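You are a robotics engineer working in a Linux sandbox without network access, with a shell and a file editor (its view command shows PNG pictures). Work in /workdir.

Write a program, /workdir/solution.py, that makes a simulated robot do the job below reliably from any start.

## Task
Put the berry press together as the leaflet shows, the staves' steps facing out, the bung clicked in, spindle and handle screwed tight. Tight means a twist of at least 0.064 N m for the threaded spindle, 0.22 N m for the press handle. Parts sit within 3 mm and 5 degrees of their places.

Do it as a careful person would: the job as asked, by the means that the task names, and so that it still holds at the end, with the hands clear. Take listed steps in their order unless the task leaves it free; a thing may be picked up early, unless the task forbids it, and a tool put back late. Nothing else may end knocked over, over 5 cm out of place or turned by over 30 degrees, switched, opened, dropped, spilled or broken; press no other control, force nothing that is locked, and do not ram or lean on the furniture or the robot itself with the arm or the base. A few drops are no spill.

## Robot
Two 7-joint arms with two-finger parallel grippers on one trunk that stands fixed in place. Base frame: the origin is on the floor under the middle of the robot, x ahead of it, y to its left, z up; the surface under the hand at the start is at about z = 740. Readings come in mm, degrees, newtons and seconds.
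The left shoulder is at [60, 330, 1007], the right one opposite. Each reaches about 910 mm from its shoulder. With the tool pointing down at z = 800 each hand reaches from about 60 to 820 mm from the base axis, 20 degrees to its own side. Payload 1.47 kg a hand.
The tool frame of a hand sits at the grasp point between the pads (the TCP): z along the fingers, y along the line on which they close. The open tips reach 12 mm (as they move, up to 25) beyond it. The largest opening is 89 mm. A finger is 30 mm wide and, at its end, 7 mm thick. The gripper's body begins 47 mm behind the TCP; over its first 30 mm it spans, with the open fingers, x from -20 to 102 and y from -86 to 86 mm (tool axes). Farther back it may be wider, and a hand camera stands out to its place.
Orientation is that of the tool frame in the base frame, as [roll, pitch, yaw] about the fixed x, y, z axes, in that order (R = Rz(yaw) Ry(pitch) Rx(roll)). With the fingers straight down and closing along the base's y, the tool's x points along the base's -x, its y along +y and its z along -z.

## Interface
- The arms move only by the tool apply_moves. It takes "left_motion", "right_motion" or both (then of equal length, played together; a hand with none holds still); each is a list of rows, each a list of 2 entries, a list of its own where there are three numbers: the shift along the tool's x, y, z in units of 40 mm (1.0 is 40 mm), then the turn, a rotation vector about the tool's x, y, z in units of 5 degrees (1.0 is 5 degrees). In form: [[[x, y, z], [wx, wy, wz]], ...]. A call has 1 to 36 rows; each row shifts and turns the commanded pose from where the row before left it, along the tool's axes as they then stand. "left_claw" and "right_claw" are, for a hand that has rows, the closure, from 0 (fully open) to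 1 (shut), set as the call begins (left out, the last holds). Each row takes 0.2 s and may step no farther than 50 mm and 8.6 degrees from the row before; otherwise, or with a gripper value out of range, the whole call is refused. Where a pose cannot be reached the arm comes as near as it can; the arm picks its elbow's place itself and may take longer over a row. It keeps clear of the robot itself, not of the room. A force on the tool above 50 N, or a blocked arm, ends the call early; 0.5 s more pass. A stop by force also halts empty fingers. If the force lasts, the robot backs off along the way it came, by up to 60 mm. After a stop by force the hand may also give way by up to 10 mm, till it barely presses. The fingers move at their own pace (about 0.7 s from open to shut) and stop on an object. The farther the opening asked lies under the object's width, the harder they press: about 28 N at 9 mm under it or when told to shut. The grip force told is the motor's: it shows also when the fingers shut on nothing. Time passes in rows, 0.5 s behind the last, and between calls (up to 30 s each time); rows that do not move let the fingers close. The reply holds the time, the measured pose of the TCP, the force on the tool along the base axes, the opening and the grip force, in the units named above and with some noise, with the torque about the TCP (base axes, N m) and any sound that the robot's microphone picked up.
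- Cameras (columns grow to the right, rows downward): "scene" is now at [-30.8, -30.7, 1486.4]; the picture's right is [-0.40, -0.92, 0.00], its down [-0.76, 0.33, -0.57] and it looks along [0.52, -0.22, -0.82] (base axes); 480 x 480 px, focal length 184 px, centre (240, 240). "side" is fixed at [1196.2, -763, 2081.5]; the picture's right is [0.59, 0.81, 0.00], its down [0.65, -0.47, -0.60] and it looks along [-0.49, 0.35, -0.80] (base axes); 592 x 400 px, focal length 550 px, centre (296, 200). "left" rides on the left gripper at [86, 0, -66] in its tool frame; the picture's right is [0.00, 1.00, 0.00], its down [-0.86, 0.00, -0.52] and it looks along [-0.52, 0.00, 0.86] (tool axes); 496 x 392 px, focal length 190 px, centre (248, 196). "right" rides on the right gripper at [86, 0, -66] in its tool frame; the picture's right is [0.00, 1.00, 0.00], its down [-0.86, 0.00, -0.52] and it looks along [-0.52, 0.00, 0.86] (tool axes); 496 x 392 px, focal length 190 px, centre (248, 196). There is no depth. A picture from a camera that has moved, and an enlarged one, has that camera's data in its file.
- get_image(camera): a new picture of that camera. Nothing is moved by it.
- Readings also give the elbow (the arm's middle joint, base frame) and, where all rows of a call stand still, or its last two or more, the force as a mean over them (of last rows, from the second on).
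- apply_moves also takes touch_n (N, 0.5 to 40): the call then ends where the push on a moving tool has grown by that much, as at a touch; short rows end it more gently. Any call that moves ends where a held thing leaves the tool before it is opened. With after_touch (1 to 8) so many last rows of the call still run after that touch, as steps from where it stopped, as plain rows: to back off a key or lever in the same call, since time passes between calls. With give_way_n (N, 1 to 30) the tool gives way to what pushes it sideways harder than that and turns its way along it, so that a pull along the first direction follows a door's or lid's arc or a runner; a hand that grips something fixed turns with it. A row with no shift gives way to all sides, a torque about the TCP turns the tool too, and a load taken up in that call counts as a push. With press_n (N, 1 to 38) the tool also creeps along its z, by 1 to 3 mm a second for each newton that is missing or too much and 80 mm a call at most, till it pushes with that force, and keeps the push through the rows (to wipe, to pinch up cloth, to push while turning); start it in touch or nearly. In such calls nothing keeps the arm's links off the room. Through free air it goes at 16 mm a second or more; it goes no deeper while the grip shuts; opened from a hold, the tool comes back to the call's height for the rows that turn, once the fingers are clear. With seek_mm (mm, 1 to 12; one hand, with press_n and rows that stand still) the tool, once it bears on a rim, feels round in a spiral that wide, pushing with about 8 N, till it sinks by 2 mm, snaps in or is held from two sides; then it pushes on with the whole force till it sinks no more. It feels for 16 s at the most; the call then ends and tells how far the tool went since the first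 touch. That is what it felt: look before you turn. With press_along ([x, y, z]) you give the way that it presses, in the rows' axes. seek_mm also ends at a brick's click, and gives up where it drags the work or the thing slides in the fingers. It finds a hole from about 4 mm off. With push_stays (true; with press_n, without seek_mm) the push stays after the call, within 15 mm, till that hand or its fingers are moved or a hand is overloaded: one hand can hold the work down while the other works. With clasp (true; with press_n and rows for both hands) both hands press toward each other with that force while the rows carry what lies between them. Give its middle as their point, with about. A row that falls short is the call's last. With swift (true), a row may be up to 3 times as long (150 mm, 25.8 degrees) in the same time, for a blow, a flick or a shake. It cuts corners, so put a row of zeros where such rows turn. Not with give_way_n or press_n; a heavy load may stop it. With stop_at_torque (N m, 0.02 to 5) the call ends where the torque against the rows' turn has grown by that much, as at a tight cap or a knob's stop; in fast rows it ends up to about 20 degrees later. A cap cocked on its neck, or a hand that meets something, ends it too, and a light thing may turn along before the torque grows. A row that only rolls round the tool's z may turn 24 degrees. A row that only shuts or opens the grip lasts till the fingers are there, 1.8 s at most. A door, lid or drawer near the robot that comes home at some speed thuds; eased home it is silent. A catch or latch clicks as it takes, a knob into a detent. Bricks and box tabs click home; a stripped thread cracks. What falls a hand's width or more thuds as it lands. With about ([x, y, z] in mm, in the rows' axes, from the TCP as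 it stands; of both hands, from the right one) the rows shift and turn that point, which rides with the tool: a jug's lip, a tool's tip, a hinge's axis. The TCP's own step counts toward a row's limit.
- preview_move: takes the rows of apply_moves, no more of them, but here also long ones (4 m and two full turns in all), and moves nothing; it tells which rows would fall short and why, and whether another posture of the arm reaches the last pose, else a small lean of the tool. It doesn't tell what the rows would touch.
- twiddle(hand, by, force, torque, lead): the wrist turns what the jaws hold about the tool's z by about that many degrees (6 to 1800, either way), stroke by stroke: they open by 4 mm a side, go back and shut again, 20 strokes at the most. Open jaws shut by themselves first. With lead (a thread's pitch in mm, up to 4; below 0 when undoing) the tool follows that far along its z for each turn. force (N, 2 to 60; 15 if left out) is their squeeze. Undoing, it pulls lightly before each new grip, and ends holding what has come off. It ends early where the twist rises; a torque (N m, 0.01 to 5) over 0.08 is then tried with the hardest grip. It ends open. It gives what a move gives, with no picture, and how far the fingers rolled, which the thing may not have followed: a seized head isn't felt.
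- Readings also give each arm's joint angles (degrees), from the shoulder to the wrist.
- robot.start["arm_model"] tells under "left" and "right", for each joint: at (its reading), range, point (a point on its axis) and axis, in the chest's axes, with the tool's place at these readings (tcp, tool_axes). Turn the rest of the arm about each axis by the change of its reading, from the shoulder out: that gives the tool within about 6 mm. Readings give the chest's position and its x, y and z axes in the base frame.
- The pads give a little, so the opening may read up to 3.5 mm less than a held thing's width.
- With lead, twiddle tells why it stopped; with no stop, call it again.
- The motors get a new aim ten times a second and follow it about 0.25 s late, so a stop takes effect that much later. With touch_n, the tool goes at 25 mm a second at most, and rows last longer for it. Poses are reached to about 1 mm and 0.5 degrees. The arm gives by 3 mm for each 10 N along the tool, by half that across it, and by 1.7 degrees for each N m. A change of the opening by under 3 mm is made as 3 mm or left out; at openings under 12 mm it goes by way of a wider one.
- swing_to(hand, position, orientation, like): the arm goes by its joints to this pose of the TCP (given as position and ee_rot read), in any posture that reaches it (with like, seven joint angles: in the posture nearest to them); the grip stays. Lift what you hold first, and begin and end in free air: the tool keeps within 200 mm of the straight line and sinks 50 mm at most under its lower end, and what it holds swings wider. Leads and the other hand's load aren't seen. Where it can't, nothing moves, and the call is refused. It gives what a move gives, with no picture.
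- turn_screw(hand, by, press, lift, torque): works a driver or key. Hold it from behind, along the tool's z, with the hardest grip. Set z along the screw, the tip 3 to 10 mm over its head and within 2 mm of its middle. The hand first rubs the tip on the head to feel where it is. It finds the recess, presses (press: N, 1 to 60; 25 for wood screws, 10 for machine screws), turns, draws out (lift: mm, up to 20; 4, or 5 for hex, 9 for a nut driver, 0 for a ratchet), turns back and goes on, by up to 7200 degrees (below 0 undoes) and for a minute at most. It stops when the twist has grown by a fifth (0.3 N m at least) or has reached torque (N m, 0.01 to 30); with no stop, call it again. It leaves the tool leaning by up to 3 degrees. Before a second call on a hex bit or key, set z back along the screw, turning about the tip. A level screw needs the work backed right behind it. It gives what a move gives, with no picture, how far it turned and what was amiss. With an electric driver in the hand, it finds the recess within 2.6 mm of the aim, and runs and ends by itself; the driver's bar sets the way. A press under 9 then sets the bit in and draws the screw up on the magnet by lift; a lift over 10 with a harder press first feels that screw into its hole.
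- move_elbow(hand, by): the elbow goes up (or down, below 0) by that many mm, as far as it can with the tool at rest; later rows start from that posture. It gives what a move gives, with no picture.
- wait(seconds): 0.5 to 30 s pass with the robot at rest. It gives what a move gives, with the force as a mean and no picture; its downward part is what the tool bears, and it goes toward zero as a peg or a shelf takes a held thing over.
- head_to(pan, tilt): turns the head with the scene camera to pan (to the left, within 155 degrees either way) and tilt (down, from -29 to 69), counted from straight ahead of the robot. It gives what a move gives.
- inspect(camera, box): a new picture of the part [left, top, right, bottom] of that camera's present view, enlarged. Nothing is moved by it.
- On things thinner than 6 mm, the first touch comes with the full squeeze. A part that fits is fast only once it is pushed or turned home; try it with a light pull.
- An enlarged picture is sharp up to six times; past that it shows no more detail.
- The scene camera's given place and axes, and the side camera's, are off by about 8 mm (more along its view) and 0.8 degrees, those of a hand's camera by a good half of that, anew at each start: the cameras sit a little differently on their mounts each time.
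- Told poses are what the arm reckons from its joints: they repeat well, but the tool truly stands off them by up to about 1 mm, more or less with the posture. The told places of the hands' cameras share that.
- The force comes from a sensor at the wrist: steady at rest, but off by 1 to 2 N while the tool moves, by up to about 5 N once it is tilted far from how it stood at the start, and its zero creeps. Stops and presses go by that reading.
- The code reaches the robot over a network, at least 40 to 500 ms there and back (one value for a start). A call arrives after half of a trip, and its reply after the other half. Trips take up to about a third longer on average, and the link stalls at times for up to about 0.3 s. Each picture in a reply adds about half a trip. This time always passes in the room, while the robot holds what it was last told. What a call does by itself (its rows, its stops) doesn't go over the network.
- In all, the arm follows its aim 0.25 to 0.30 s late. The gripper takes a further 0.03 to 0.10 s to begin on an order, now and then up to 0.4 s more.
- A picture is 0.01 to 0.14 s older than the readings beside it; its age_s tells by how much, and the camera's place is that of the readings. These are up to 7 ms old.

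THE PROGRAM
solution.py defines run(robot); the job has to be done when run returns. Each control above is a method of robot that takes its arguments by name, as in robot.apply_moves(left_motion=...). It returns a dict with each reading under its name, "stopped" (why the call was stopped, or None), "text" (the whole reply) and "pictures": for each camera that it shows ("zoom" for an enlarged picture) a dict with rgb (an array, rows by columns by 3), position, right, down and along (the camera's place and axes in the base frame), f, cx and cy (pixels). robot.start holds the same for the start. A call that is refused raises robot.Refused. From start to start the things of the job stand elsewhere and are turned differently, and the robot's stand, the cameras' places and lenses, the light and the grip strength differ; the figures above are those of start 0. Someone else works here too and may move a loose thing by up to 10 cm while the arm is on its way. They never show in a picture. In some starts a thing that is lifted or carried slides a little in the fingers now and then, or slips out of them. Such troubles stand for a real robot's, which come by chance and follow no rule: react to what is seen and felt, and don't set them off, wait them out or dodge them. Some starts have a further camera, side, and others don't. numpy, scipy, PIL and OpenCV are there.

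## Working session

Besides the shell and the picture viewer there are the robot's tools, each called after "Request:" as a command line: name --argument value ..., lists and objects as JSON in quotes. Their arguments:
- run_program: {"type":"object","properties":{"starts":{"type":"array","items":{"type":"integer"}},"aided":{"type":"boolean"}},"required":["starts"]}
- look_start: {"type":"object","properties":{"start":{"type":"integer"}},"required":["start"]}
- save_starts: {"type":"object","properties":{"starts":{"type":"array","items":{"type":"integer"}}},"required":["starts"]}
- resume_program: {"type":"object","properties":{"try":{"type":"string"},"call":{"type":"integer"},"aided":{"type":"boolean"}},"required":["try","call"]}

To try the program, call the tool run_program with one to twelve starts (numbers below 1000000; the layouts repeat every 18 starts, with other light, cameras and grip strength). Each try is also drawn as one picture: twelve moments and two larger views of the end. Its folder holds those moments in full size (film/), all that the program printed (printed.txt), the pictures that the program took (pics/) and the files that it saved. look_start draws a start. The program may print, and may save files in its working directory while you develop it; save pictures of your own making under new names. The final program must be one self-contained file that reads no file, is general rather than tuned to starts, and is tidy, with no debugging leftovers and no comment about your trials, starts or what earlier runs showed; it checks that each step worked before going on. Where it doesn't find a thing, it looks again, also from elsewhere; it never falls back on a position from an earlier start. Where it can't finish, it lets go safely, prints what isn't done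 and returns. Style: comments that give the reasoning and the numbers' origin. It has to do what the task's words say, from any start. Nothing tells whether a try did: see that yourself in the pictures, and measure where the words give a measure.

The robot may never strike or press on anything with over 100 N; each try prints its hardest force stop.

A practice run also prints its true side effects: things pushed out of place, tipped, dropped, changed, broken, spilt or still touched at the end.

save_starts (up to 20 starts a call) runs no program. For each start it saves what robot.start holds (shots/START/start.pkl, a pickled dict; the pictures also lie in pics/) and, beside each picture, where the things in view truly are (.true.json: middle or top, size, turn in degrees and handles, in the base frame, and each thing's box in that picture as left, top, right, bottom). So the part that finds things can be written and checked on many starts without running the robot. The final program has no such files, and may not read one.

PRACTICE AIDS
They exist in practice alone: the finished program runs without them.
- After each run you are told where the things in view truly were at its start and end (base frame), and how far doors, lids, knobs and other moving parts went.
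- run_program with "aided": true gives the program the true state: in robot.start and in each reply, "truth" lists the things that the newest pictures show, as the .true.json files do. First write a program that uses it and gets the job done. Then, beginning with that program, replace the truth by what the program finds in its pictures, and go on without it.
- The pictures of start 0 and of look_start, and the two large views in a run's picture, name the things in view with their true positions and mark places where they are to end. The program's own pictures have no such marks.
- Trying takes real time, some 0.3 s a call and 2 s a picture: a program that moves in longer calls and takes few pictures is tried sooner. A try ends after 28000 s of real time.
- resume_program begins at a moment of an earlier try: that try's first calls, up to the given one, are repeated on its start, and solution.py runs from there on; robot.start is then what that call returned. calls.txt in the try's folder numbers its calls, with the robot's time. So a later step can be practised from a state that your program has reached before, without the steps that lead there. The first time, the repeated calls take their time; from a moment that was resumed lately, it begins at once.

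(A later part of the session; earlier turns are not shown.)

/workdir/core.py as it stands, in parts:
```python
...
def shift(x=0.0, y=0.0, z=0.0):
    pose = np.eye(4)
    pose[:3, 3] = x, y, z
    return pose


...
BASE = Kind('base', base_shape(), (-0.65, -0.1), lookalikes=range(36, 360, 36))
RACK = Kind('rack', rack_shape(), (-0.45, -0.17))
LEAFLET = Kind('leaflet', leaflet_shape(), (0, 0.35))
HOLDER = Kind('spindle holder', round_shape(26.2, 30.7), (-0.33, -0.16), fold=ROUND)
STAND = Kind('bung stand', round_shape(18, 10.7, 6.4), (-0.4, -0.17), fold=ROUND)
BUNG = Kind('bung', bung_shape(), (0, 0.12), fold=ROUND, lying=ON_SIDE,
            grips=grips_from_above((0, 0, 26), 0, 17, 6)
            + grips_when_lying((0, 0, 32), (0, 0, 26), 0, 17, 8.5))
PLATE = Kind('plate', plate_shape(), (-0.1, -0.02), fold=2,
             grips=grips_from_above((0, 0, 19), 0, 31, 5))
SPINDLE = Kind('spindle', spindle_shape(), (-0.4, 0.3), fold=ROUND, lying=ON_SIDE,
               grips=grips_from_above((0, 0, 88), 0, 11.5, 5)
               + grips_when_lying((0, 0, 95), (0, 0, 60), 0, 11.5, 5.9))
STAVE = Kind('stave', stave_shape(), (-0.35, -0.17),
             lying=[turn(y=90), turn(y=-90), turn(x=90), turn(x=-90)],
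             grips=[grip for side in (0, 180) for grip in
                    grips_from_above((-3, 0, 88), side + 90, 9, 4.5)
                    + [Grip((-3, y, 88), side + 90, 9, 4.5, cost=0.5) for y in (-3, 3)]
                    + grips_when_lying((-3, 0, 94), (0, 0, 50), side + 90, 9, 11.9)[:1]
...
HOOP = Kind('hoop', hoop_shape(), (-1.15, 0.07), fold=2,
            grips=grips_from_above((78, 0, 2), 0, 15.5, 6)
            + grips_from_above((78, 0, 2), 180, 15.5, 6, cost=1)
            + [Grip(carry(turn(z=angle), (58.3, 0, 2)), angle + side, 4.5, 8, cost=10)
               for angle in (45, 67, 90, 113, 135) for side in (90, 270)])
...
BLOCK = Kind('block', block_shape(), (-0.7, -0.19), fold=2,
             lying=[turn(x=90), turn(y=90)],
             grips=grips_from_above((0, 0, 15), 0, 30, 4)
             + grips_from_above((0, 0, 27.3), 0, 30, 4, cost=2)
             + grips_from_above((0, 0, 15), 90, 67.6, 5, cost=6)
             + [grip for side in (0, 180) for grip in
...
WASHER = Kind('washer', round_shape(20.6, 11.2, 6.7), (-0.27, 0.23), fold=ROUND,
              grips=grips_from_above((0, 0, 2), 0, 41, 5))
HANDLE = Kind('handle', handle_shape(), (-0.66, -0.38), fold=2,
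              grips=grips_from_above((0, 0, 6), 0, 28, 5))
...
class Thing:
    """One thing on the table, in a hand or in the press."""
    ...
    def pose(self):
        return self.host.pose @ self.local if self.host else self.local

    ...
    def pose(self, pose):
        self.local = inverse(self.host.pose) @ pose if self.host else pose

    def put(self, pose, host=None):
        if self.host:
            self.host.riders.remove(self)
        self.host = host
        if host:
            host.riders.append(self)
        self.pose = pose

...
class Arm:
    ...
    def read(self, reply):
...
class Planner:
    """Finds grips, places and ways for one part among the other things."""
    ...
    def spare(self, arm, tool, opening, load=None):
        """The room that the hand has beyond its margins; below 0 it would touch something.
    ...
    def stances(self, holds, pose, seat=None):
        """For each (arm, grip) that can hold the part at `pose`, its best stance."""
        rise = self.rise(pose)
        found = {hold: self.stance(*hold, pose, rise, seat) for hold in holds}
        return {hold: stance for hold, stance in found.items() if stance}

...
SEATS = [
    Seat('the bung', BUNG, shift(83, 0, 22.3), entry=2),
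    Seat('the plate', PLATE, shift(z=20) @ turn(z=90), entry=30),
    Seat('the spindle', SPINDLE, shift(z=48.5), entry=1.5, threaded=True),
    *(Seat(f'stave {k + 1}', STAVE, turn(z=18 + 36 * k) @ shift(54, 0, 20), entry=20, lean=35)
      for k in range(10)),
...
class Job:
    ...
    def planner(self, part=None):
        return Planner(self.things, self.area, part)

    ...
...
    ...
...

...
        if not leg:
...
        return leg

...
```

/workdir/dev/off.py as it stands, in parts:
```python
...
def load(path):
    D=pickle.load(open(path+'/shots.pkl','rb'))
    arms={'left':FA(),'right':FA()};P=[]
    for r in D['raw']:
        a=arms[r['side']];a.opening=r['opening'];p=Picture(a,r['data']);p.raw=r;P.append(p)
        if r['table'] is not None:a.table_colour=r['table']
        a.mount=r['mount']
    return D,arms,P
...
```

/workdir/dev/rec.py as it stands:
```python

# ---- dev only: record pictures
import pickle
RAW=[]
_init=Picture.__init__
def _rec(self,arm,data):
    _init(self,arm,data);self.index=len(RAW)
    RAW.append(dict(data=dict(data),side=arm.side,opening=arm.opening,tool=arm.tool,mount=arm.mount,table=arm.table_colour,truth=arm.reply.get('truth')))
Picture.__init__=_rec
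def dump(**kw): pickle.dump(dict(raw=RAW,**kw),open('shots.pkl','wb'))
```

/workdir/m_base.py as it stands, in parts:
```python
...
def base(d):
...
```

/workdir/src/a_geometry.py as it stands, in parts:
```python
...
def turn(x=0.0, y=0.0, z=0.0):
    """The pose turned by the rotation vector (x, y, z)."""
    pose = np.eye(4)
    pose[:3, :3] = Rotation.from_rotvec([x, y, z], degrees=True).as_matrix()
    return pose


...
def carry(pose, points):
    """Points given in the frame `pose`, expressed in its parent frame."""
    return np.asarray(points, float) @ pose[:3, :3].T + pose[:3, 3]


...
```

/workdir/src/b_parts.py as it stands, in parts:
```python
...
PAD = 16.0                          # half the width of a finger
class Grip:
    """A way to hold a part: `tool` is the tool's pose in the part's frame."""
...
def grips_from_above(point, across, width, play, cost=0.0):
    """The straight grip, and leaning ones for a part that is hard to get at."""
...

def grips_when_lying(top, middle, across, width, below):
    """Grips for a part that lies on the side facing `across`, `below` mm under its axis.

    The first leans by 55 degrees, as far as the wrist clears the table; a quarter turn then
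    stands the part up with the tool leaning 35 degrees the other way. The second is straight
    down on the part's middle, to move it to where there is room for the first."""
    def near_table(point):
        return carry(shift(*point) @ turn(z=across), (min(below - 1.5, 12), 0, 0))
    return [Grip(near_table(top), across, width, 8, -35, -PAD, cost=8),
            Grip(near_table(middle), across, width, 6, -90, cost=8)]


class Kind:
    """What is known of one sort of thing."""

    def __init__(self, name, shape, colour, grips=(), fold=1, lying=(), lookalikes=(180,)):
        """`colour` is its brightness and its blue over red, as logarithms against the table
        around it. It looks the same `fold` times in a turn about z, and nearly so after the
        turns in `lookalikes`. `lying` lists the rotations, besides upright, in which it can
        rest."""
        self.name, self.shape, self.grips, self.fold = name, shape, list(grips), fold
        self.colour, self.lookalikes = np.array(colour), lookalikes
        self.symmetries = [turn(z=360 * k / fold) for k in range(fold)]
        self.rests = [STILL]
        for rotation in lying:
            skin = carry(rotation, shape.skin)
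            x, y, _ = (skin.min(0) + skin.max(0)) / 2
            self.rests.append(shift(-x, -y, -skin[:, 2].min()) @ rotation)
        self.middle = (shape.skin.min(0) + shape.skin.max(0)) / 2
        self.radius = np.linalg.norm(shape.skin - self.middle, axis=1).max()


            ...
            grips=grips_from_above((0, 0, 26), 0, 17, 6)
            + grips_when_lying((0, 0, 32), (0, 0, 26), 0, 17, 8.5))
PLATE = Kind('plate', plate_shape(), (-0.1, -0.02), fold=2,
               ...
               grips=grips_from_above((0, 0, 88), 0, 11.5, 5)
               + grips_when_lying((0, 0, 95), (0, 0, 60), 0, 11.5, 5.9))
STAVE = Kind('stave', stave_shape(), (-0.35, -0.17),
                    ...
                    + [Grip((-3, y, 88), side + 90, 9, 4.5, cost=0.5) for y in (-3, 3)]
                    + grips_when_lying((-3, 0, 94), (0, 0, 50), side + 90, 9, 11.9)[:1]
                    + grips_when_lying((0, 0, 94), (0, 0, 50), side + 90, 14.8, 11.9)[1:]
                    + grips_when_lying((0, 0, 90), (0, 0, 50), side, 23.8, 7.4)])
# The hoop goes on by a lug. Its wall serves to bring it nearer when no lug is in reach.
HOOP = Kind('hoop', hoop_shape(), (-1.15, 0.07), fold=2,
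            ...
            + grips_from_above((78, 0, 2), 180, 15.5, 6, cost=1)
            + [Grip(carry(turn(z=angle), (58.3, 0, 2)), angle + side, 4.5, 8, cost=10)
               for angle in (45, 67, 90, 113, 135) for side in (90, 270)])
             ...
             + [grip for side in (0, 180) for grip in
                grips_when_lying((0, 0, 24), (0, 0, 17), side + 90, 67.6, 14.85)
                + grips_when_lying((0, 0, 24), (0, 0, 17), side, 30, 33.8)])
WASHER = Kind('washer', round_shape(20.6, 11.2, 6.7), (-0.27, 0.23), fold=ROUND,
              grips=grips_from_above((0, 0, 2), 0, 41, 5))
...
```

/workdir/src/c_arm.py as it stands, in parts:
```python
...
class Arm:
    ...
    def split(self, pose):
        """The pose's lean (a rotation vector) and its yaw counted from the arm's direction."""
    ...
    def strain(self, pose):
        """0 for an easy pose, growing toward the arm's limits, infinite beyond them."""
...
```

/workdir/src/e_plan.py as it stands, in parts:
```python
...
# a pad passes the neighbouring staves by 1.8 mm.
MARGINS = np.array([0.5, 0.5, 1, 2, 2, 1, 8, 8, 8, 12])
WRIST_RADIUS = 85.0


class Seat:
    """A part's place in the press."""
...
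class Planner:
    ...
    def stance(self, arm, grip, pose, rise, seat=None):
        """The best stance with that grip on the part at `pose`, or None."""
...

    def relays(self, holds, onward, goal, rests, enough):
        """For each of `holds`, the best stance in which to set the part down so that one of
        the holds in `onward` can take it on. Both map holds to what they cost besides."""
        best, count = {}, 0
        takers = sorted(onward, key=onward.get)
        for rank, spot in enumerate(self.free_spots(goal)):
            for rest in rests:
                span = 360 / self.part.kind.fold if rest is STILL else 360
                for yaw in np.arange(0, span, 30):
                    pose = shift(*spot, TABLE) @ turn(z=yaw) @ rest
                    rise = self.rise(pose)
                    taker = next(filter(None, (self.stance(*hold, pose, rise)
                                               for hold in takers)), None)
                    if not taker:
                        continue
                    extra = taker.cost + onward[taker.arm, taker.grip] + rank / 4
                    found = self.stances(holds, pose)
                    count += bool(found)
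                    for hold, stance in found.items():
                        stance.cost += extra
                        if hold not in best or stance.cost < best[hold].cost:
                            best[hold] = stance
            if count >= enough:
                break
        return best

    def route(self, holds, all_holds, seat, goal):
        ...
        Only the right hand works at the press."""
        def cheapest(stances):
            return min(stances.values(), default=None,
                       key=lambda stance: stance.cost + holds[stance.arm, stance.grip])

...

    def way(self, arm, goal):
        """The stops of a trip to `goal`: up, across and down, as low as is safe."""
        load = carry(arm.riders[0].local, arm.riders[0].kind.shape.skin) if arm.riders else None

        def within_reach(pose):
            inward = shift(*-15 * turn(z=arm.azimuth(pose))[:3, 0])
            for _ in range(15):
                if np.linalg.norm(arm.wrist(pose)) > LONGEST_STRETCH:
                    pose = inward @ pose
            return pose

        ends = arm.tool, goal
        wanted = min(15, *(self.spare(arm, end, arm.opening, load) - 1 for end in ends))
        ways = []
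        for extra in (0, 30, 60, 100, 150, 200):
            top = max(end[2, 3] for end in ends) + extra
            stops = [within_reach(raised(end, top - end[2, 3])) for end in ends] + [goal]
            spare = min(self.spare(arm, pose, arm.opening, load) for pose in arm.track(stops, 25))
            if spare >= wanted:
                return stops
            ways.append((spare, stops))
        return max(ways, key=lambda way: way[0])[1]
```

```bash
        points = np.c_[x, y, np.full(x.size, TABLE)]
        arm.table_colour = np.median(picture.colours(points[picture.shows(points)]), 0)

    def find_base(self):
        """The base is found first, with the camera as it is, to calibrate the camera on it."""
        arm = self.right
        for y in (-250, 0, -500, -120, -380):
            self.travel(arm, tool_pose((440, y, HIGH), 180, 20))
            picture = arm.picture()
            self.learn_table_colour(arm, picture)
            if search(self.base, TopView([picture], *AREA), [], height_slack=25) > SEEN:
                self.base.pose = raised(self.base.pose, TABLE - self.base.pose[2, 3])
                self.things = [self.base]
                return
        raise Impasse('the base was not found')

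    def calibrate(self, arm):
        """Find how the camera truly sits on the hand, from views of the base. The right
        camera finds the base's place along with that; the left takes it as known."""
        base, group = self.base, [self.base] + self.base.riders
        known, pictures, places = base.pose, [], []
        for distance, yaw, tilt in ((330, 215, 31), (215, 270, 0), (195, 180, 8), (245, 140, 31),
                                    (215, 80, 0), (260, 175, 40), (290, 120, 45), (290, 240, 45)):
            pose = arm.aim(carry(known, (0, 0, 30)), distance, yaw + arm.azimuth(known), tilt)
            if (len(pictures) == 5 or arm.strain(pose) > 5
                    or self.planner().spare(arm, pose, arm.opening) < 15):
                continue
            self.travel(arm, pose)
            picture = arm.close_up([base], 35)
            # The mount may be off by 15 mm, and so may the first sight of the base.
            score = fit(group, [picture], self.things, (24, 24, 24, 0, 0, 5))
            trace('view', score, base.pose[:3, 3])  # DEV
            if score > SEEN:
                pictures.append(picture)
                places.append(base.pose[:3, 3] - known[:3, 3])
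            base.pose = known
        if len(pictures) < (3 if arm is self.right else 1):
            raise Setback(f'the {arm.side} camera did not get a clear view of the base')
        # Each view shows the base off by its own error, less the camera's shift on its mount.
        free = float(arm is self.right)
        rates = np.vstack([np.c_[free * np.eye(3), -p.camera[:3, :3]] for p in pictures])
        errors = np.linalg.lstsq(rates, np.concatenate(places), rcond=None)[0]
        base.pose, arm.mount = shift(*errors[:3]) @ known, arm.mount @ shift(*errors[3:])
        for _ in range(2):
            self.adjust_mount(pictures, free)
        if free:
            choose_lookalike(base, pictures, self.things, 1)
        arm.calibrated = True
        return pictures

    def adjust_mount(self, pictures, free=1.0):
        score = fit([self.base] + self.base.riders, pictures, self.things, free * np.array((3, 3, 3, 0, 0, 2)),
            mount_spread=(3, 3, 3, 1, 1, 1), search=False)
        trace('mount', score, self.base.pose[:3, 3], pictures[0].arm.mount[:3, 3], rotation_vector(pictures[0].arm.mount))  # DEV

    def overview(self):
        """Pictures of the whole table, each time from other places than the last."""
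        x, y, yaw = ((450, 0, 180), (400, 70, 150), (480, -70, 205))[self.surveys % 3]
        stops = [y - 560, y - 250, y + 60]
        self.surveys += 1
        pictures = []
        for y in sorted(stops, reverse=self.right.tool[1, 3] > stops[1]):
            self.travel(self.right, tool_pose((x, y, HIGH), yaw, 28))
            pictures += self.right.quarters()
        return pictures

    def take_stock(self, pictures):
        """Find everything anew, since any loose thing may have been moved."""
        base = self.base
        self.things = [base] + base.riders
        if fit(self.things, sharpest(pictures, base.skin(), 4), [], on_table(3, 2)) < 0.55:
            search(base, TopView(pictures, *self.area), [])
        score, pose = TopView(pictures, *self.area).leaflet()
        if score > 0.3:
            self.leaflet.pose = pose
            self.things.append(self.leaflet)
        for thing in self.inventory:
            if thing.host in (self.left, self.right):
                self.things.append(thing)
            elif not thing.host and self.find(thing, pictures):
                self.things += [thing] + thing.riders

    def find(self, thing, pictures):
        """Look for the thing on the table and in the seats where it has been."""
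        score = search(thing, TopView(pictures, *self.area, self.things), self.things)
        results = [(score, thing.pose, None)]
        for host, pose in thing.haunts:
            thing.pose = host.pose @ pose
            score = refit([thing], sharpest(pictures, thing.skin(), 4), self.things,
                          (2, 2, 3, 3, 3, 3), (8, 8, 25, 12, 12, 10))
            results.append((score, thing.pose, host))
        score, thing.pose, host = max(results, key=lambda result: result[0])
        trace('find', thing.kind.name, [round(r[0], 2) for r in results], thing.middle, rotation_vector(thing.pose))  # DEV
        return score > SEEN - 0.05

    def get_bearings(self):
        for arm in self.left, self.right:
            arm.move(raised(arm.tool, HIGH - arm.tool[2, 3]), opening=FULL_OPENING)
        self.find_base()
        close = self.calibrate(self.right)
        wide = self.overview()
        # Only where the base lies off the picture's middle does the camera's roll show.
        for _ in range(2):
            self.adjust_mount(close + wide)
        self.area = TopView(wide, *AREA).table_edges(self.base.pose[:2, 3])
        self.take_stock(wide)

    def next_part(self, kind):
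        """The loose part of that kind that is nearest to the right arm."""
        for _ in range(3):
            parts = [thing for thing in self.things
                     if thing.kind is kind and thing.host is not self.base]
            if parts:
                return min(parts, key=lambda part: np.linalg.norm(part.middle - self.right.shoulder))
            self.take_stock(self.overview())
        raise Impasse(f'no loose {kind.name} was found')

    def lose(self, part):
        """The part is not where it was thought to be."""
        if part.host and part.host not in (self.left, self.right):
            part.haunts.append((part.host, part.local))
        part.put(part.pose)
        self.things.remove(part)

    # --- taking and leaving

    def check_hold(self, arm):
        # The pads give by up to 3.5 mm.
        if arm.riders and abs(arm.opening - arm.grip.width + 1) > 3.5:
            part = arm.riders[0]
            trace('lost', arm.opening, arm.tool[:3, 3], arm.reply['text'][-300:])  # DEV
            self.lose(part)
            arm.jaws(arm.grip.loose)
            raise Setback(f'the {part.kind.name} is not in the fingers as it should be')

    def all_holds(self, part):
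        return [(arm, grip) for arm in (self.right, self.left) for grip in part.kind.grips]

    def first_leg(self, part, holds, seat):
        leg = self.planner(part).route(holds, self.all_holds(part), seat,
                                       self.base.pose @ seat.pose)
        if not leg:
            raise Setback(f'there is no way to get the {part.kind.name} to its seat')
        return leg

    def pick(self, part, seat):
        """Take the part in the grip that leads on best toward its seat."""
        stances = self.planner(part).stances(self.all_holds(part), part.pose)
        leg = self.first_leg(part, {hold: stance.cost for hold, stance in stances.items()}, seat)
        arm, grip = leg.arm, leg.grip
        stance = stances[arm, grip]
        trace('pick', part.kind.name, part.middle, arm.side, 'grip', part.kind.grips.index(grip), 'cost', stance.cost, leg.cost, 'direct' if leg.seat else leg.tool[:3, 3], 'yaw', arm.split(stance.tool))  # DEV
        if not arm.calibrated:
            self.calibrate(arm)
        self.approach(stance)

        before = part.pose
        picture = arm.close_up([part], 25)
        tilt = 0 if abs(part.skin()[:, 2].min() - TABLE) < 1 else 2
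        score = refit([part], [picture], self.things, (4, 4, 0, tilt, tilt, 4), (20, 20, 0, tilt, tilt, 20))
        trace('sight', score, part.pose[:3, 3] - before[:3, 3], gap(part.pose, before)[1])  # DEV
        if score < SEEN:
            self.lose(part)
            raise Setback(f'the {part.kind.name} is not where it was')
        if not part.host and (part.kind is STAVE or part.pose[2, 2] < 0.5):
            choose_lookalike(part, [picture], self.things, 2)
        if gap(part.pose, before)[0] > 6 or gap(part.pose, before)[1] > 10:
            raise Awkward(f'the {part.kind.name} lies otherwise than it seemed')

        tool = part.pose @ inverse(before) @ stance.tool
        planner = self.planner(part)
        opening = next((opening for opening in (grip.wide, (grip.wide + grip.loose) / 2)
                        if planner.spare(arm, tool, opening) > 3), grip.loose)
        arm.move(raised(tool, arm.tool[2, 3] - tool[2, 3]), opening=opening)
        self.descend(arm, tool, stance)
        arm.settle(tool)
        arm.jaws(0)
        if part.host:
            part.haunts.append((part.host, part.local))
        part.put(arm.tool @ inverse(grip.tool), arm)
        arm.grip = grip
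        trace('gripped', arm.opening, arm.force, gap(arm.tool, tool))  # DEV
        self.check_hold(arm)
        arm.move(raised(tool, 30), step=8)
        self.check_hold(arm)
        arm.move(raised(tool, stance.hover[2, 3] - stance.tool[2, 3]))
        self.check_hold(arm)

    def descend(self, arm, pose, stance):
        """Down to `pose` through what should be free air, stopping at any touch."""
        for _ in range(2):          # the force reads 1 to 2 N off while the tool moves
            arm.feel(pose, 3.0, step=5)
            self.check_hold(arm)
            if not arm.reply['stopped'] or gap(arm.tool, pose)[0] < 2:
                return self.check_arrival(arm, pose, stance)
            trace('touch', arm.tool[:3, 3] - pose[:3, 3], arm.force)  # DEV
            arm.move(raised(arm.tool, 4))
        raise Setback(f'the {arm.side} hand met something on its way down')

    def see_held(self, arm, picture):
        """Find how the part sits between the pads, where it can slide and swivel."""
        part, before = arm.riders[0], arm.riders[0].local
        score = refit([part], [picture], self.things, (3, 0.5, 3, 0.7, 3, 1), (12, 0.5, 25, 0.7, 25, 1),
                      arm.tool @ shift(z=17))
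        d = shift(z=-17) @ part.local @ inverse(before) @ shift(z=17); trace('held', score, d[:3, 3], rotation_vector(d))  # DEV
        if score < SEEN - 0.1:
            part.local = before

    def see_press(self, picture):
        before = self.base.pose
        # The parts in it have play, so the base alone counts while enough of it shows.
        score = refit([self.base], [picture], self.things, (2, 2, 0.7, 0, 0, 0.5), (15, 15, 0.7, 0, 0, 8),
                      before)
        trace('press', score, self.base.pose[:3, 3], rotation_vector(turn(z=180) @ self.base.pose)[2])  # DEV
        if score < SEEN:
            self.base.pose = before
            raise Setback('the base is not where it was')

    def deliver(self, arm, seat):
        """Bring the held part to its seat, or to a stop on the table. True if it is seated."""
        part = arm.riders[0]
        grip = copy.copy(arm.grip)
        grip.tool = inverse(part.local)
        stance = self.first_leg(part, {(arm, grip): 0}, seat)
        trace('deliver', 'seat' if stance.seat else stance.tool[:3, 3], stance.cost, arm.split(stance.tool))  # DEV
        self.approach(stance)
        self.see_held(arm, arm.close_up([part], 20))
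        goal = stance.part_pose
        tool = goal @ inverse(part.local)
        lean = np.degrees(np.arccos(-tool[2, 2]))
        if (self.planner(part).spare(arm, tool, grip.loose) < 0 or arm.strain(tool) == np.inf
                or stance.seat and lean > seat.lean):
            raise Awkward(f'the {part.kind.name} has shifted in the fingers')
        if stance.seat:
            self.insert(part, seat, inverse(self.base.pose) @ goal, stance)
            return True
        arm.move(raised(tool, stance.hover[2, 3] - stance.tool[2, 3]))
        self.descend(arm, raised(tool, 8), stance)
        left = arm.feel(raised(tool, -4), 1.5, step=1.5) - 4
        trace('set down', left, arm.force)  # DEV
        self.check_hold(arm)
        self.release(arm, goal, None)
        arm.move(raised(arm.tool, 30), raised(arm.tool, stance.hover[2, 3] - arm.tool[2, 3]), step=15)
        return False

    def release(self, arm, pose, host):
        arm.riders[0].put(pose, host)
        arm.jaws(arm.grip.loose)

    # --- setting in

    def insert(self, part, seat, local, stance):
        """Lower the held part into its seat, whose pose in the base's frame is `local`."""
        arm = self.right

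        def tool(height, offset=(0, 0)):
            return shift(*offset, height) @ self.base.pose @ local @ inverse(part.local)

        part.haunts.append((self.base, local))
        top = stance.hover[2, 3] - stance.tool[2, 3]
        arm.move(tool(top))
        self.see_press(arm.close_up([self.base]))
        if top > seat.entry + 50:
            # Seen from close by, the base shares the errors with which the part was seen.
            arm.move(tool(top))
            self.descend(arm, tool(seat.entry + 12), stance)
            self.see_press(arm.close_up([self.base]))
        self.descend(arm, tool(seat.entry + 6), stance)
        for offset in [(0, 0)] + PECKS:
            arm.move(raised(arm.tool, 2.5), tool(seat.entry + 4, offset))
            arm.settle(tool(seat.entry + 4, offset), 0.3)
            left = arm.feel(tool(-2, offset), 2.5) - 2
            trace('insert', np.round(offset, 1), left, arm.force, arm.tool[:2, 3] - tool(0)[:2, 3])  # DEV
            self.check_hold(arm)
            if left < max(seat.entry - 3, 1.5):
                break
        else:
            raise Setback(f'{seat.name} would not enter its seat')
        if left > 1.5:
            left = arm.feel(tool(-0.5, offset), seat.push) - 0.5
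            trace('pushed', left, arm.force)  # DEV
            self.check_hold(arm)
        if seat.threaded:
            self.start_thread(part)
        self.release(arm, self.base.pose @ local, self.base)
        self.finish(part, seat, stance)

    def finish(self, part, seat, stance):
        arm = self.right
        if part.kind is SPINDLE:
            self.screw(part, 88, 11.5, 1.25, 0.11, 41.5)
        elif part.kind is HANDLE:
            self.screw(part, 22.5, 28, 4, 0.30, 133)
        elif part.kind is BLOCK and seat.pose[2, 3] < 60:
            part.local = raised(part.local, -3.5)
        self.withdraw(arm)
        self.check_seated(part, seat)
        if part.kind is BUNG:
            self.click(part)
        elif part.kind is HOOP:
            self.level_hoop(part)

    def check_seated(self, part, seat):
        """Look whether the part is where it was left."""
        arm, expected = self.right, part.pose
        picture = arm.close_up([part], 20)
        score = fit([part], [picture], self.things, (3, 3, 6, 3, 3, 4))
        d = inverse(expected) @ part.pose; trace('seated', score, d[:3, 3], rotation_vector(d))  # DEV
        part.pose = expected

    def start_thread(self, part):
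        """Turn the part by 200 degrees under a light push, so that it stays on when let go."""
        arm = self.right
        axis = shift(*part.pose[:3, 3])
        poses = [axis @ turn(z=-8 * k) @ inverse(axis) @ arm.tool for k in range(1, 26)]
        down = (-arm.tool[2, :3]).tolist()
        arm.play([[[0, 0, 0], [0, 0, 0]]] * 4, press_n=5, press_along=down)
        arm.play(arm.rows([raised(pose, arm.tool[2, 3] - pose[2, 3]) for pose in poses]), press_n=5, press_along=down, stop_at_torque=0.15)
        self.check_hold(arm)
        pressed = arm.force[2]
        here = arm.tool
        trace('rolled', arm.tool[:3, 3], arm.force, arm.reply['stopped'])  # DEV
        arm.move(raised(here, 3.5), step=1)
        trace('pulled', arm.tool[2, 3] - here[2, 3], arm.force, pressed)  # DEV
        arm.move(here)

    def screw(self, part, height, width, pitch, torque, depth):
        """Screw the part down with the fingertips `height` above its underside."""
        arm = self.right
        grip = Grip((0, 0, height), 0, width, 5)
        tool = tool_pose(carry(part.pose, (0, 0, height + tip_length(width) - 0.5)),
                         arm.split(arm.tool)[1] + arm.azimuth(arm.tool))
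        arm.move(tool, step=5)
        arm.settle(tool)
        for _ in range(12):
            reply = arm.read(self.robot.twiddle(hand='right', by=720, force=20, torque=torque, lead=pitch))
            trace('twiddle', arm.tool[:3, 3], reply['text'][-200:].split('\n')[-3:])  # DEV
            if 'twist' in reply['text']:
                break
        part.local = raised(part.local, depth - part.local[2, 3])

    def click(self, bung):
        """Press the bung home with the shut fingers: they would slip on it at 28 N."""
        arm = self.right
        tips = Grip((0, 0, 36.4), 0, 0, 0)
        planner = self.planner(bung)
        stance = planner.stance(arm, tips, bung.pose, 40)
        arm.jaws(0)
        self.approach(stance)
        arm.heard = ''
        arm.feel(raised(stance.tool, -4), 2.0)
        for force in (10, 18, 25, 30, 34, 38):
            arm.play([[[0, 0, 0], [0, 0, 0]]] * 4, press_n=force)
            trace('click', force, arm.tool[:3, 3] - stance.tool[:3, 3], arm.force, arm.heard)  # DEV
            if 'snap' in arm.heard:
                break
        bung.local = raised(bung.local, -1.5)
        self.withdraw(arm)

    def level_hoop(self, hoop):
        """Pushed by one lug the snug hoop stays up on the other side, so push that down too."""
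        arm = self.right
        here = carry(inverse(hoop.pose), arm.tool[:3, 3])
        tool = shift(*hoop.pose[:3, 0] * -2 * here[0]) @ arm.tool
        low = raised(tool, hoop.pose[2, 3] + 2 + 25.3 + 5 - tool[2, 3])
        arm.move(tool)
        arm.feel(low, 3.0, step=5)
        arm.settle(low)
        arm.jaws(0)
        rest = arm.force[2]
        for _ in range(8):
            arm.move(raised(low, arm.tool[2, 3] - 1.8 - low[2, 3]), step=3)
            trace('lug', arm.tool[:3, 3], arm.force)  # DEV
            if arm.force[2] - rest > 10:
                break
        arm.jaws(28)
        self.withdraw(arm)

    # --- the whole

    def add(self, seat):
        """Get a part into that seat, starting over after each setback."""
        part, setbacks = None, 0
        for _ in range(30):
            try:
                arm = next((arm for arm in (self.left, self.right) if arm.riders), None)
                if arm:
                    part = arm.riders[0]
                    if self.deliver(arm, seat):
                        return
                else:
                    if part not in self.things:
                        part = self.next_part(seat.kind)
                    self.pick(part, seat)
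            except Setback as why:
                print(f'Setback with {seat.name}: {why}.')
                for arm in self.left, self.right:
                    self.withdraw(arm)
                if not isinstance(why, Awkward):
                    setbacks += 1
                    if setbacks > 3:
                        break
                    self.take_stock(self.overview())
        raise Impasse(f'{seat.name} could not be set in')


def run(robot):
    job = Job(robot)
    try:
        job.get_bearings()
        for seat in SEATS:
            trace('=====', seat.name, job.right.reply['time'])  # DEV
            job.add(seat)
        job.travel(job.right, job.parking(job.right))
    except Impasse as why:
        print(why)
EOF
cat > dev/main_dev.py <<'EOF'

_run=run
def run(robot):
    try: _run(robot)
    finally: dump()
EOF
./build.sh && cat > dev/t_plan.py <<'EOF'
from off import *
class R:
    pass
for n in [int(a) for a in sys.argv[1:]]:
    r=R();r.start=pickle.load(open('/workdir/shots/%d/start.pkl'%n,'rb'))
    job=Job(r);K={k.name:k for k in (BASE,RACK,LEAFLET,HOLDER,STAND,BUNG,PLATE,SPINDLE,STAVE,HOOP,BLOCK,WASHER,HANDLE)}
    job.things=[Thing(K[name],pose) for name,pose in pickle.load(open('det%d.pkl'%n,'rb'))[1]]
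    job.base=job.things[0];b=job.base.pose[:2,3];job.area=(b+(-249,-643),(915,b[1]+643))
    print('== start',n)
    for seat in SEATS:
        part=job.next_part(seat.kind);msg=''
        for leg in range(4):
            t0=time.time()
            st=job.planner(part).stances(job.all_holds(part),part.pose)
            try: leg=job.first_leg(part,{h:s.cost for h,s in st.items()},seat)
            except Setback as e: msg+=' FAIL %d holds'%len(st);break
            msg+=' | %s g%d %.1f %.1f %s %.1fs'%(leg.arm.side[0],part.kind.grips.index(leg.grip),st[leg.arm,leg.grip].cost,leg.cost,'' if leg.seat else leg.part_pose[:2,3].round(),time.time()-t0)
            part.put(leg.part_pose)
            if leg.seat:break
        part.put(job.base.pose@seat.pose,job.base)
        if seat.kind is SPINDLE:part.local=shift(z=41.5)
        print('%-16s'%seat.name,msg)
EOF
cd dev && python3 t_plan.py 1 12
```

```text
python3.13: can't open file '/workdir/dev/t_plan.py': [Errno 2] No such file or directory
```

```bash
cd /workdir && cat > build.sh <<'EOF'
#!/bin/bash
cd /workdir; cat src/*.py > core.py; cat core.py "$@" > solution.py; python3 -c "import ast;ast.parse(open('solution.py').read())"
EOF
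./build.sh; cat > dev/t_plan.py <<'EOF'
from off import *
class R:
    pass
for n in [int(a) for a in sys.argv[1:]]:
    r=R();r.start=pickle.load(open('/workdir/shots/%d/start.pkl'%n,'rb'))
    job=Job(r);K={k.name:k for k in (BASE,RACK,LEAFLET,HOLDER,STAND,BUNG,PLATE,SPINDLE,STAVE,HOOP,BLOCK,WASHER,HANDLE)}
    job.things=[Thing(K[name],pose) for name,pose in pickle.load(open('det%d.pkl'%n,'rb'))[1]]
    job.base=job.things[0];b=job.base.pose[:2,3];job.area=(b+(-249,-643),(915,b[1]+643))
    print('== start',n)
    for seat in SEATS:
        part=job.next_part(seat.kind);msg=''
        for leg in range(4):
            t0=time.time()
            st=job.planner(part).stances(job.all_holds(part),part.pose)
            try: leg=job.first_leg(part,{h:s.cost for h,s in st.items()},seat)
            except Setback as e: msg+=' FAIL %d holds'%len(st);break
            msg+=' | %s g%d %.1f %.1f %s %.0fs'%(leg.arm.side[0],part.kind.grips.index(leg.grip),st[leg.arm,leg.grip].cost,leg.cost,'' if leg.seat else leg.part_pose[:2,3].round(),time.time()-t0)
            part.put(leg.part_pose)
            if leg.seat:break
        part.put(job.base.pose@seat.pose,job.base)
        if seat.kind is SPINDLE:part.local=shift(z=41.5)
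        print('%-16s'%seat.name,msg)
EOF
cd dev && python3 t_plan.py 1 12
```

```text
== start 1
the bung          | r g6 8.2 27.2 [ 545. -388.] 18s | r g5 9.0 9.0 [ 416. -403.] 1s | r g0 0.0 0.5  0s
the plate         | r g0 0.1 0.4  0s
the spindle       | r g0 0.0 0.3  0s
stave 1           | r g0 0.2 2.6  0s
stave 2           | r g11 3.8 2.2  1s
stave 3           | r g11 5.0 2.1  0s
stave 4           | r g11 4.4 2.3  1s
stave 5           | r g0 0.2 3.5  1s
stave 6           | r g0 0.2 2.5  1s
stave 7           | r g0 0.2 2.2  1s
stave 8           | r g0 0.2 2.1  0s
stave 9           | r g0 0.1 2.2  0s
stave 10          | r g0 0.2 2.3  0s
the hoop          | r g0 0.2 2.2  1s
the lower block   | r g5 2.0 3.1  0s
the upper block   | l g0 0.2 0.7 [556. -43.] 1s | r g0 0.2 0.4  0s
the washer        | r g0 0.0 0.4  1s
the handle        | r g0 4.3 0.3  0s
== start 12
the bung          FAIL 0 holds
the plate         | r g0 0.3 0.4  0s
the spindle       | r g0 0.0 0.3  0s
stave 1           | r g0 0.2 2.5  1s
stave 2           | r g11 4.2 2.2  0s
stave 3           | r g11 5.4 2.1  0s
stave 4           | r g1 3.2 6.4 [ 560. -428.] 1s | r g11 0.5 2.3  0s
stave 5           | r g3 6.2 10.3  0s
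stave 6           | r g3 6.2 8.3  0s
stave 7           | r g3 6.2 8.1  0s
stave 8           | r g3 7.5 8.0  0s
stave 9           | r g3 8.0 7.9  0s
stave 10          | l g0 0.5 15.7 [460. 312.] 1s | r g3 6.1 9.1  0s
the hoop          | r g15 13.8 13.3 [ 715. -493.] 1s | r g0 0.1 2.2  1s
the lower block   | r g5 2.3 3.1  0s
the upper block   | r g0 0.3 0.4  0s
the washer        | r g0 0.1 0.4  1s
the handle        | r g0 0.3 0.3  0s
```

```bash
cd /workdir && cat > dev/ed.py <<'EOF'
A='/workdir/src/a_geometry.py';B='/workdir/src/b_parts.py';C='/workdir/src/c_arm.py';D='/workdir/src/d_vision.py';E='/workdir/src/e_plan.py';F='/workdir/src/f_job.py'
def sub(f,a,b,n=1):
    s=open(f).read(); assert a in s,(f,a); open(f,'w').write(s.replace(a,b) if n==0 else s.replace(a,b,n))
def cut(f,a,b,new):
    s=open(f).read(); i=s.index(a); j=s.index(b,i) if b else len(s); open(f,'w').write(s[:i]+new+s[j:])
EOF
cd dev && python3 - <<'EOF'
from ed import *
sub(B,'''    stands the part up with the tool leaning 35 degrees the other way. The second is straight
    down on the part's middle, to move it to where there is room for the first."""''','''    stands the part up with the tool leaning 35 degrees the other way. The others are straight
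    down on the part's middle, to move it to where there is room for the first."""''')
sub(B,'''            Grip(near_table(middle), across, width, 6, -90, cost=8)]''','''            Grip(near_table(middle), across, width, 6, -90, cost=2),
            Grip(near_table(middle), across + 180, width, 6, 90, cost=2)]''')
sub(B,"8, -35, -PAD, cost=8)","8, -35, -PAD, cost=2)")
sub(B,"angle + side, 4.5, 8, cost=10)","angle + side, 4.5, 8, cost=3)")
sub(E,"[0.5, 0.5, 1, 2, 2, 1, 8, 8, 8, 12]","[0.5, 0.5, 1, 0, 0, 1, 8, 8, 8, 12]")
sub(E,"                    count += bool(found)\n                    for hold, stance in found.items():\n                        stance.cost += extra\n",
"                    for hold, stance in found.items():\n                        stance.cost += extra + RELAY_COST\n")
sub(E,"extra = taker.cost + onward[taker.arm, taker.grip] + rank / 4","extra = taker.cost + onward[taker.arm, taker.grip] + rank / 10")
sub(E,'''            if count >= enough:
                break
''','''            # The longer the search has gone on, the less choosy it is.
            if best and min(stance.cost for stance in best.values()) < RELAY_COST + floor + rank:
                break
''')
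sub(E,"def relays(self, holds, onward, goal, rests, enough):","def relays(self, holds, onward, goal, rests):")
sub(E,"        best, count = {}, 0\n","        best, floor = {}, min(onward.values(), default=0)\n")
cut(E,"        def cheapest(stances):","    def way(",'''        def total(stance):
            return stance.cost + holds[stance.arm, stance.grip]

        def costs(stances):
            return {hold: stance.cost for hold, stance in stances.items()}

        def at_seat(some):
            return self.stances([hold for hold in some if hold[0].side == 'right'], goal, seat)

        rests = self.part.kind.rests
        legs = list(at_seat(holds).values())
        if min(map(total, legs), default=np.inf) > RELAY_COST + 3:
            last = costs(at_seat(all_holds))
            legs += self.relays(holds, last, goal, rests[:1]).values()
            if not legs:
                before_last = costs(self.relays(all_holds, last, goal, rests[:1], thorough=True))
                legs += self.relays(holds, before_last, goal, rests).values()
        return min(legs, key=total, default=None)

''')
sub(E,"def relays(self, holds, onward, goal, rests):","def relays(self, holds, onward, goal, rests, thorough=False):")
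sub(E,'''            if best and min(stance.cost for stance in best.values()) < RELAY_COST + floor + rank:
''','''            cheapest = min((stance.cost for stance in best.values()), default=np.inf)
            if cheapest < RELAY_COST + floor + rank / 2 + 2 and not thorough:
''')
sub(E,"WRIST_RADIUS = 85.0\n","WRIST_RADIUS = 85.0\n# Costs are in rough units of risk: 3 for a grip that leans by 15 degrees, 2 for a tight spot.\nRELAY_COST = 8.0\n")
EOF
../build.sh; python3 t_plan.py 12 6 13 2>&1 | grep -v "g[0-9]* 0\.. [0-2]\..  [01]s$"
```

```text
== start 12
the bung          FAIL 0 holds
stave 2           | r g13 4.2 1.8  0s
stave 3           | r g13 5.4 1.6  0s
the lower block   | r g5 2.3 3.1  0s
== start 6
stave 1           | r g14 5.8 3.8  0s
the lower block   | r g5 2.0 3.2  0s
== start 13
stave 7           | r g13 0.2 3.8  0s
stave 8           | r g0 5.8 1.7  0s
stave 9           | r g0 7.2 1.6  0s
the lower block   | l g0 0.5 15.5 [ 316. -273.] 3s | r g5 3.9 3.2  0s
the handle        | r g0 2.7 0.4  0s
```

```bash
cd /workdir/dev && cat > t_dbg.py <<'EOF'
from off import *
class R: pass
n=12
r=R();r.start=pickle.load(open('/workdir/shots/%d/start.pkl'%n,'rb'))
job=Job(r);K={k.name:k for k in (BASE,RACK,LEAFLET,HOLDER,STAND,BUNG,PLATE,SPINDLE,STAVE,HOOP,BLOCK,WASHER,HANDLE)}
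job.things=[Thing(K[name],pose) for name,pose in pickle.load(open('det%d.pkl'%n,'rb'))[1]]
part=job.things[-1];print(part.pose,part.middle)
for t in job.things:
    if np.linalg.norm(t.middle-part.middle)<150:print(t.kind.name,t.middle)
pl=job.planner(part)
for g in BUNG.grips[5:]:
    tool=part.pose@g.tool
    for arm in job.right,job.left: print(tool[:3,3],arm.split(tool),arm.strain(tool),pl.spare(arm,tool,g.loose),[round(Planner([t],None).spare(arm,tool,g.loose),1) for t in job.things if np.linalg.norm(t.middle-part.middle)<150 and t is not part])
EOF
python3 t_dbg.py; python3 t_plan.py 6 | cut -c1-150
```

```text
[[  0.    -0.21   0.98 477.9 ]
 [  0.     0.98   0.21  42.51]
 [ -1.     0.     0.   748.55]
 [  0.     0.     0.     1.  ]] [495.49  46.33 748.55]
rack [605.87 119.5  753.9 ]
stave [581.27 123.96 798.3 ]
stave [571.64  70.82 798.3 ]
stave [562.    17.69 798.3 ]
stave [620.83  61.9  798.3 ]
stave [611.2    8.77 798.3 ]
block [382.79  96.29 756.9 ]
block [496.29 146.11 756.9 ]
bung [495.49  46.33 748.55]
[520.43  51.74 769.15] (array([-11.67,  53.75,   0.  ]), np.float64(332.5839261546596)) inf -12.0 [np.float64(-8.0), np.float64(-8.0), np.float64(-8.0), np.float64(-8.0), np.float64(-8.0), np.float64(-8.0), np.float64(21.3), np.float64(16.6)]
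[520.43  51.74 769.15] (array([-11.67,  53.75,   0.  ]), np.float64(43.39246737353328)) inf -12.0 [np.float64(-8.0), np.float64(-8.0), np.float64(-8.0), np.float64(-8.0), np.float64(-8.0), np.float64(-8.0), np.float64(21.3), np.float64(16.6)]
[503.31  48.02 766.82] (array([ 0., -0.,  0.]), np.float64(331.7905471049303)) 2.7860364736620187 -7.452700413922841 [np.float64(14.5), np.float64(21.3), np.float64(-4.3), np.float64(-7.5), np.float64(21.3), np.float64(21.3), np.float64(21.3), np.float64(21.1)]
[503.31  48.02 766.82] (array([ 0., -0.,  0.]), np.float64(44.70517060377247)) 1.6863219597485017 -7.452700413922841 [np.float64(14.5), np.float64(21.3), np.float64(-4.3), np.float64(-7.5), np.float64(21.3), np.float64(21.3), np.float64(21.3), np.float64(21.1)]
[503.31  48.02 766.82] (array([-0.,  0.,  0.]), np.float64(151.7905471049303)) 0.0 -8.0 [np.float64(14.5), np.float64(8.8), np.float64(-8.0), np.float64(-5.0), np.float64(-8.0), np.float64(12.4), np.float64(21.3), np.float64(21.1)]
[503.31  48.02 766.82] (array([-0.,  0.,  0.]), np.float64(224.7051706037725)) 0.0 -8.0 [np.float64(14.5), np.float64(8.8), np.float64(-8.0), np.float64(-5.0), np.float64(-8.0), np.float64(12.4), np.float64(21.3), np.float64(21.1)]
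== start 6
the bung          | l g5 2.1 10.9 [ 406. -142.] 1s | r g0 0.0 0.5  0s
the plate         | r g0 0.1 0.4  0s
the spindle       | r g0 0.0 0.4  0s
stave 1           | r g14 5.8 3.8  0s
stave 2           | l g0 0.3 10.9 [531.  42.] 2s | r g13 0.4 1.8  0s
stave 3           | l g0 2.7 10.9 [531.  42.] 1s | r g13 0.4 1.6  0s
stave 4           | l g0 0.3 10.5 [531.  42.] 2s | r g13 0.3 1.7  0s
stave 5           | l g0 0.3 10.8 [531.  42.] 1s | r g13 0.3 1.8  0s
stave 6           | l g0 0.4 11.2 [531.  42.] 2s | r g0 0.0 2.0  0s
stave 7           | l g0 0.3 11.1 [531.  42.] 2s | r g0 0.0 1.8  0s
stave 8           | l g0 0.4 10.9 [531.  42.] 2s | r g0 0.0 1.7  0s
stave 9           | l g0 0.4 10.4 [531.  42.] 2s | r g0 0.0 1.6  0s
stave 10          | l g0 0.4 10.6 [531.  42.] 2s | r g0 0.0 1.8  0s
the hoop          | r g0 0.4 2.1  1s
the lower block   | r g5 2.0 3.2  0s
the upper block   | l g0 0.0 8.8 [406. 238.] 1s | r g0 0.3 0.4  0s
the washer        | r g0 0.0 0.4  0s
the handle        | r g0 0.0 0.4  0s
```

```bash
cd /workdir/dev && python3 - <<'EOF'
from ed import *
cut(B,"def grips_when_lying(","class Kind:",'''def standing_up(point, across, width, below):
    """The grip that stands up a part lying on its side facing `across`, `below` mm under
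    `point`. It leans by 55 degrees, as far as the wrist clears the table; after a quarter turn
    the part is upright and the tool leans 35 degrees the other way."""
    corner = carry(shift(*point) @ turn(z=across), (min(below - 1.5, 12), 0, 0))
    return [Grip(corner, across, width, 8, -35, -PAD, cost=2)]


def grips_when_lying(point, across, width, below):
    """Grips from above on such a part, to move it to where there is room to stand it up."""
    lying = shift(*point) @ turn(z=across) @ turn(y=-90)
    grips = [grip for side in (0, 180) for grip in
             grips_from_above((0, 0, -min(below - 1.5, 12)), side, width, 6, cost=2)]
    for grip in grips:
        grip.tool = lying @ grip.tool
    return grips


''')
sub(B,"+ grips_when_lying((0, 0, 32), (0, 0, 26), 0, 17, 8.5))","+ standing_up((0, 0, 32), 0, 17, 8.5) + grips_when_lying((0, 0, 18), 0, 17, 8.5))")
sub(B,"+ grips_when_lying((0, 0, 95), (0, 0, 60), 0, 11.5, 5.9))","+ standing_up((0, 0, 95), 0, 11.5, 5.9)\n               + grips_when_lying((0, 0, 60), 0, 11.5, 5.9))")
cut(B,"                    + grips_when_lying((-3, 0, 94)","# The hoop goes on",'''                    + standing_up((-3, 0, 94), side + 90, 9, 11.9)
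                    + standing_up((0, 0, 90), side, 23.8, 7.4)
                    + grips_when_lying((0, 0, 50), side + 90, 14.8, 11.9)
                    + grips_when_lying((0, 0, 50), side, 23.8, 7.4)])
''')
cut(B,"                grips_when_lying((0, 0, 24), (0, 0, 17), side + 90","WASHER = ",'''                standing_up((0, 0, 24), side + 90, 67.6, 14.85)
                + standing_up((0, 0, 24), side, 30, 33.8)
                + grips_when_lying((0, 0, 17), side + 90, 67.6, 14.85)
                + grips_when_lying((0, 0, 17), side, 30, 33.8)])
''')
EOF
../build.sh; sed -i "s/for seat in SEATS:/for seat in SEATS[:int(os.environ.get('N',99))]:/; s/^from off import \*/from off import *\nimport os/" t_plan.py; N=1 python3 t_plan.py 1 2 3 5 6 7 8 9 12 13 | cut -c1-150; cd ..; ./build.sh dev/rec.py dev/main_dev.py
```

```text
== start 1
the bung          | r g6 2.2 24.4 [ 545. -388.] 47s | r g5 3.0 11.0 [ 356. -423.] 1s | r g0 0.0 0.5  1s
== start 2
the bung          | r g11 2.1 23.2 [347.  20.] 43s | l g5 2.4 10.8 [356.  36.] 1s | r g0 0.0 0.5  1s
== start 3
the bung          | l g5 2.2 11.1 [ 347. -203.] 2s | r g0 0.0 0.5  1s
== start 5
the bung          | l g5 2.1 10.9 [346. -74.] 2s | r g0 0.0 0.5  1s
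== start 6
the bung          | l g5 2.1 10.9 [ 406. -142.] 2s | r g0 0.0 0.5  1s
== start 7
the bung          | l g5 4.1 10.8 [ 306. -123.] 1s | r g0 0.0 0.5  1s
== start 8
the bung          | r g5 2.4 11.2 [ 346. -292.] 2s | r g0 0.3 0.5  1s
== start 9
the bung          | r g5 2.4 10.8 [397.  78.] 1s | r g0 0.0 0.5  1s
== start 12
the bung          | l g8 9.0 26.3 [494. -52.] 42s | r g5 2.2 11.1 [ 436. -132.] 2s | r g0 0.0 0.5  1s
== start 13
the bung          | l g13 5.2 27.3 [596.  25.] 48s | r g5 2.3 11.0 [596. -53.] 1s | r g0 0.0 0.5  1s
```

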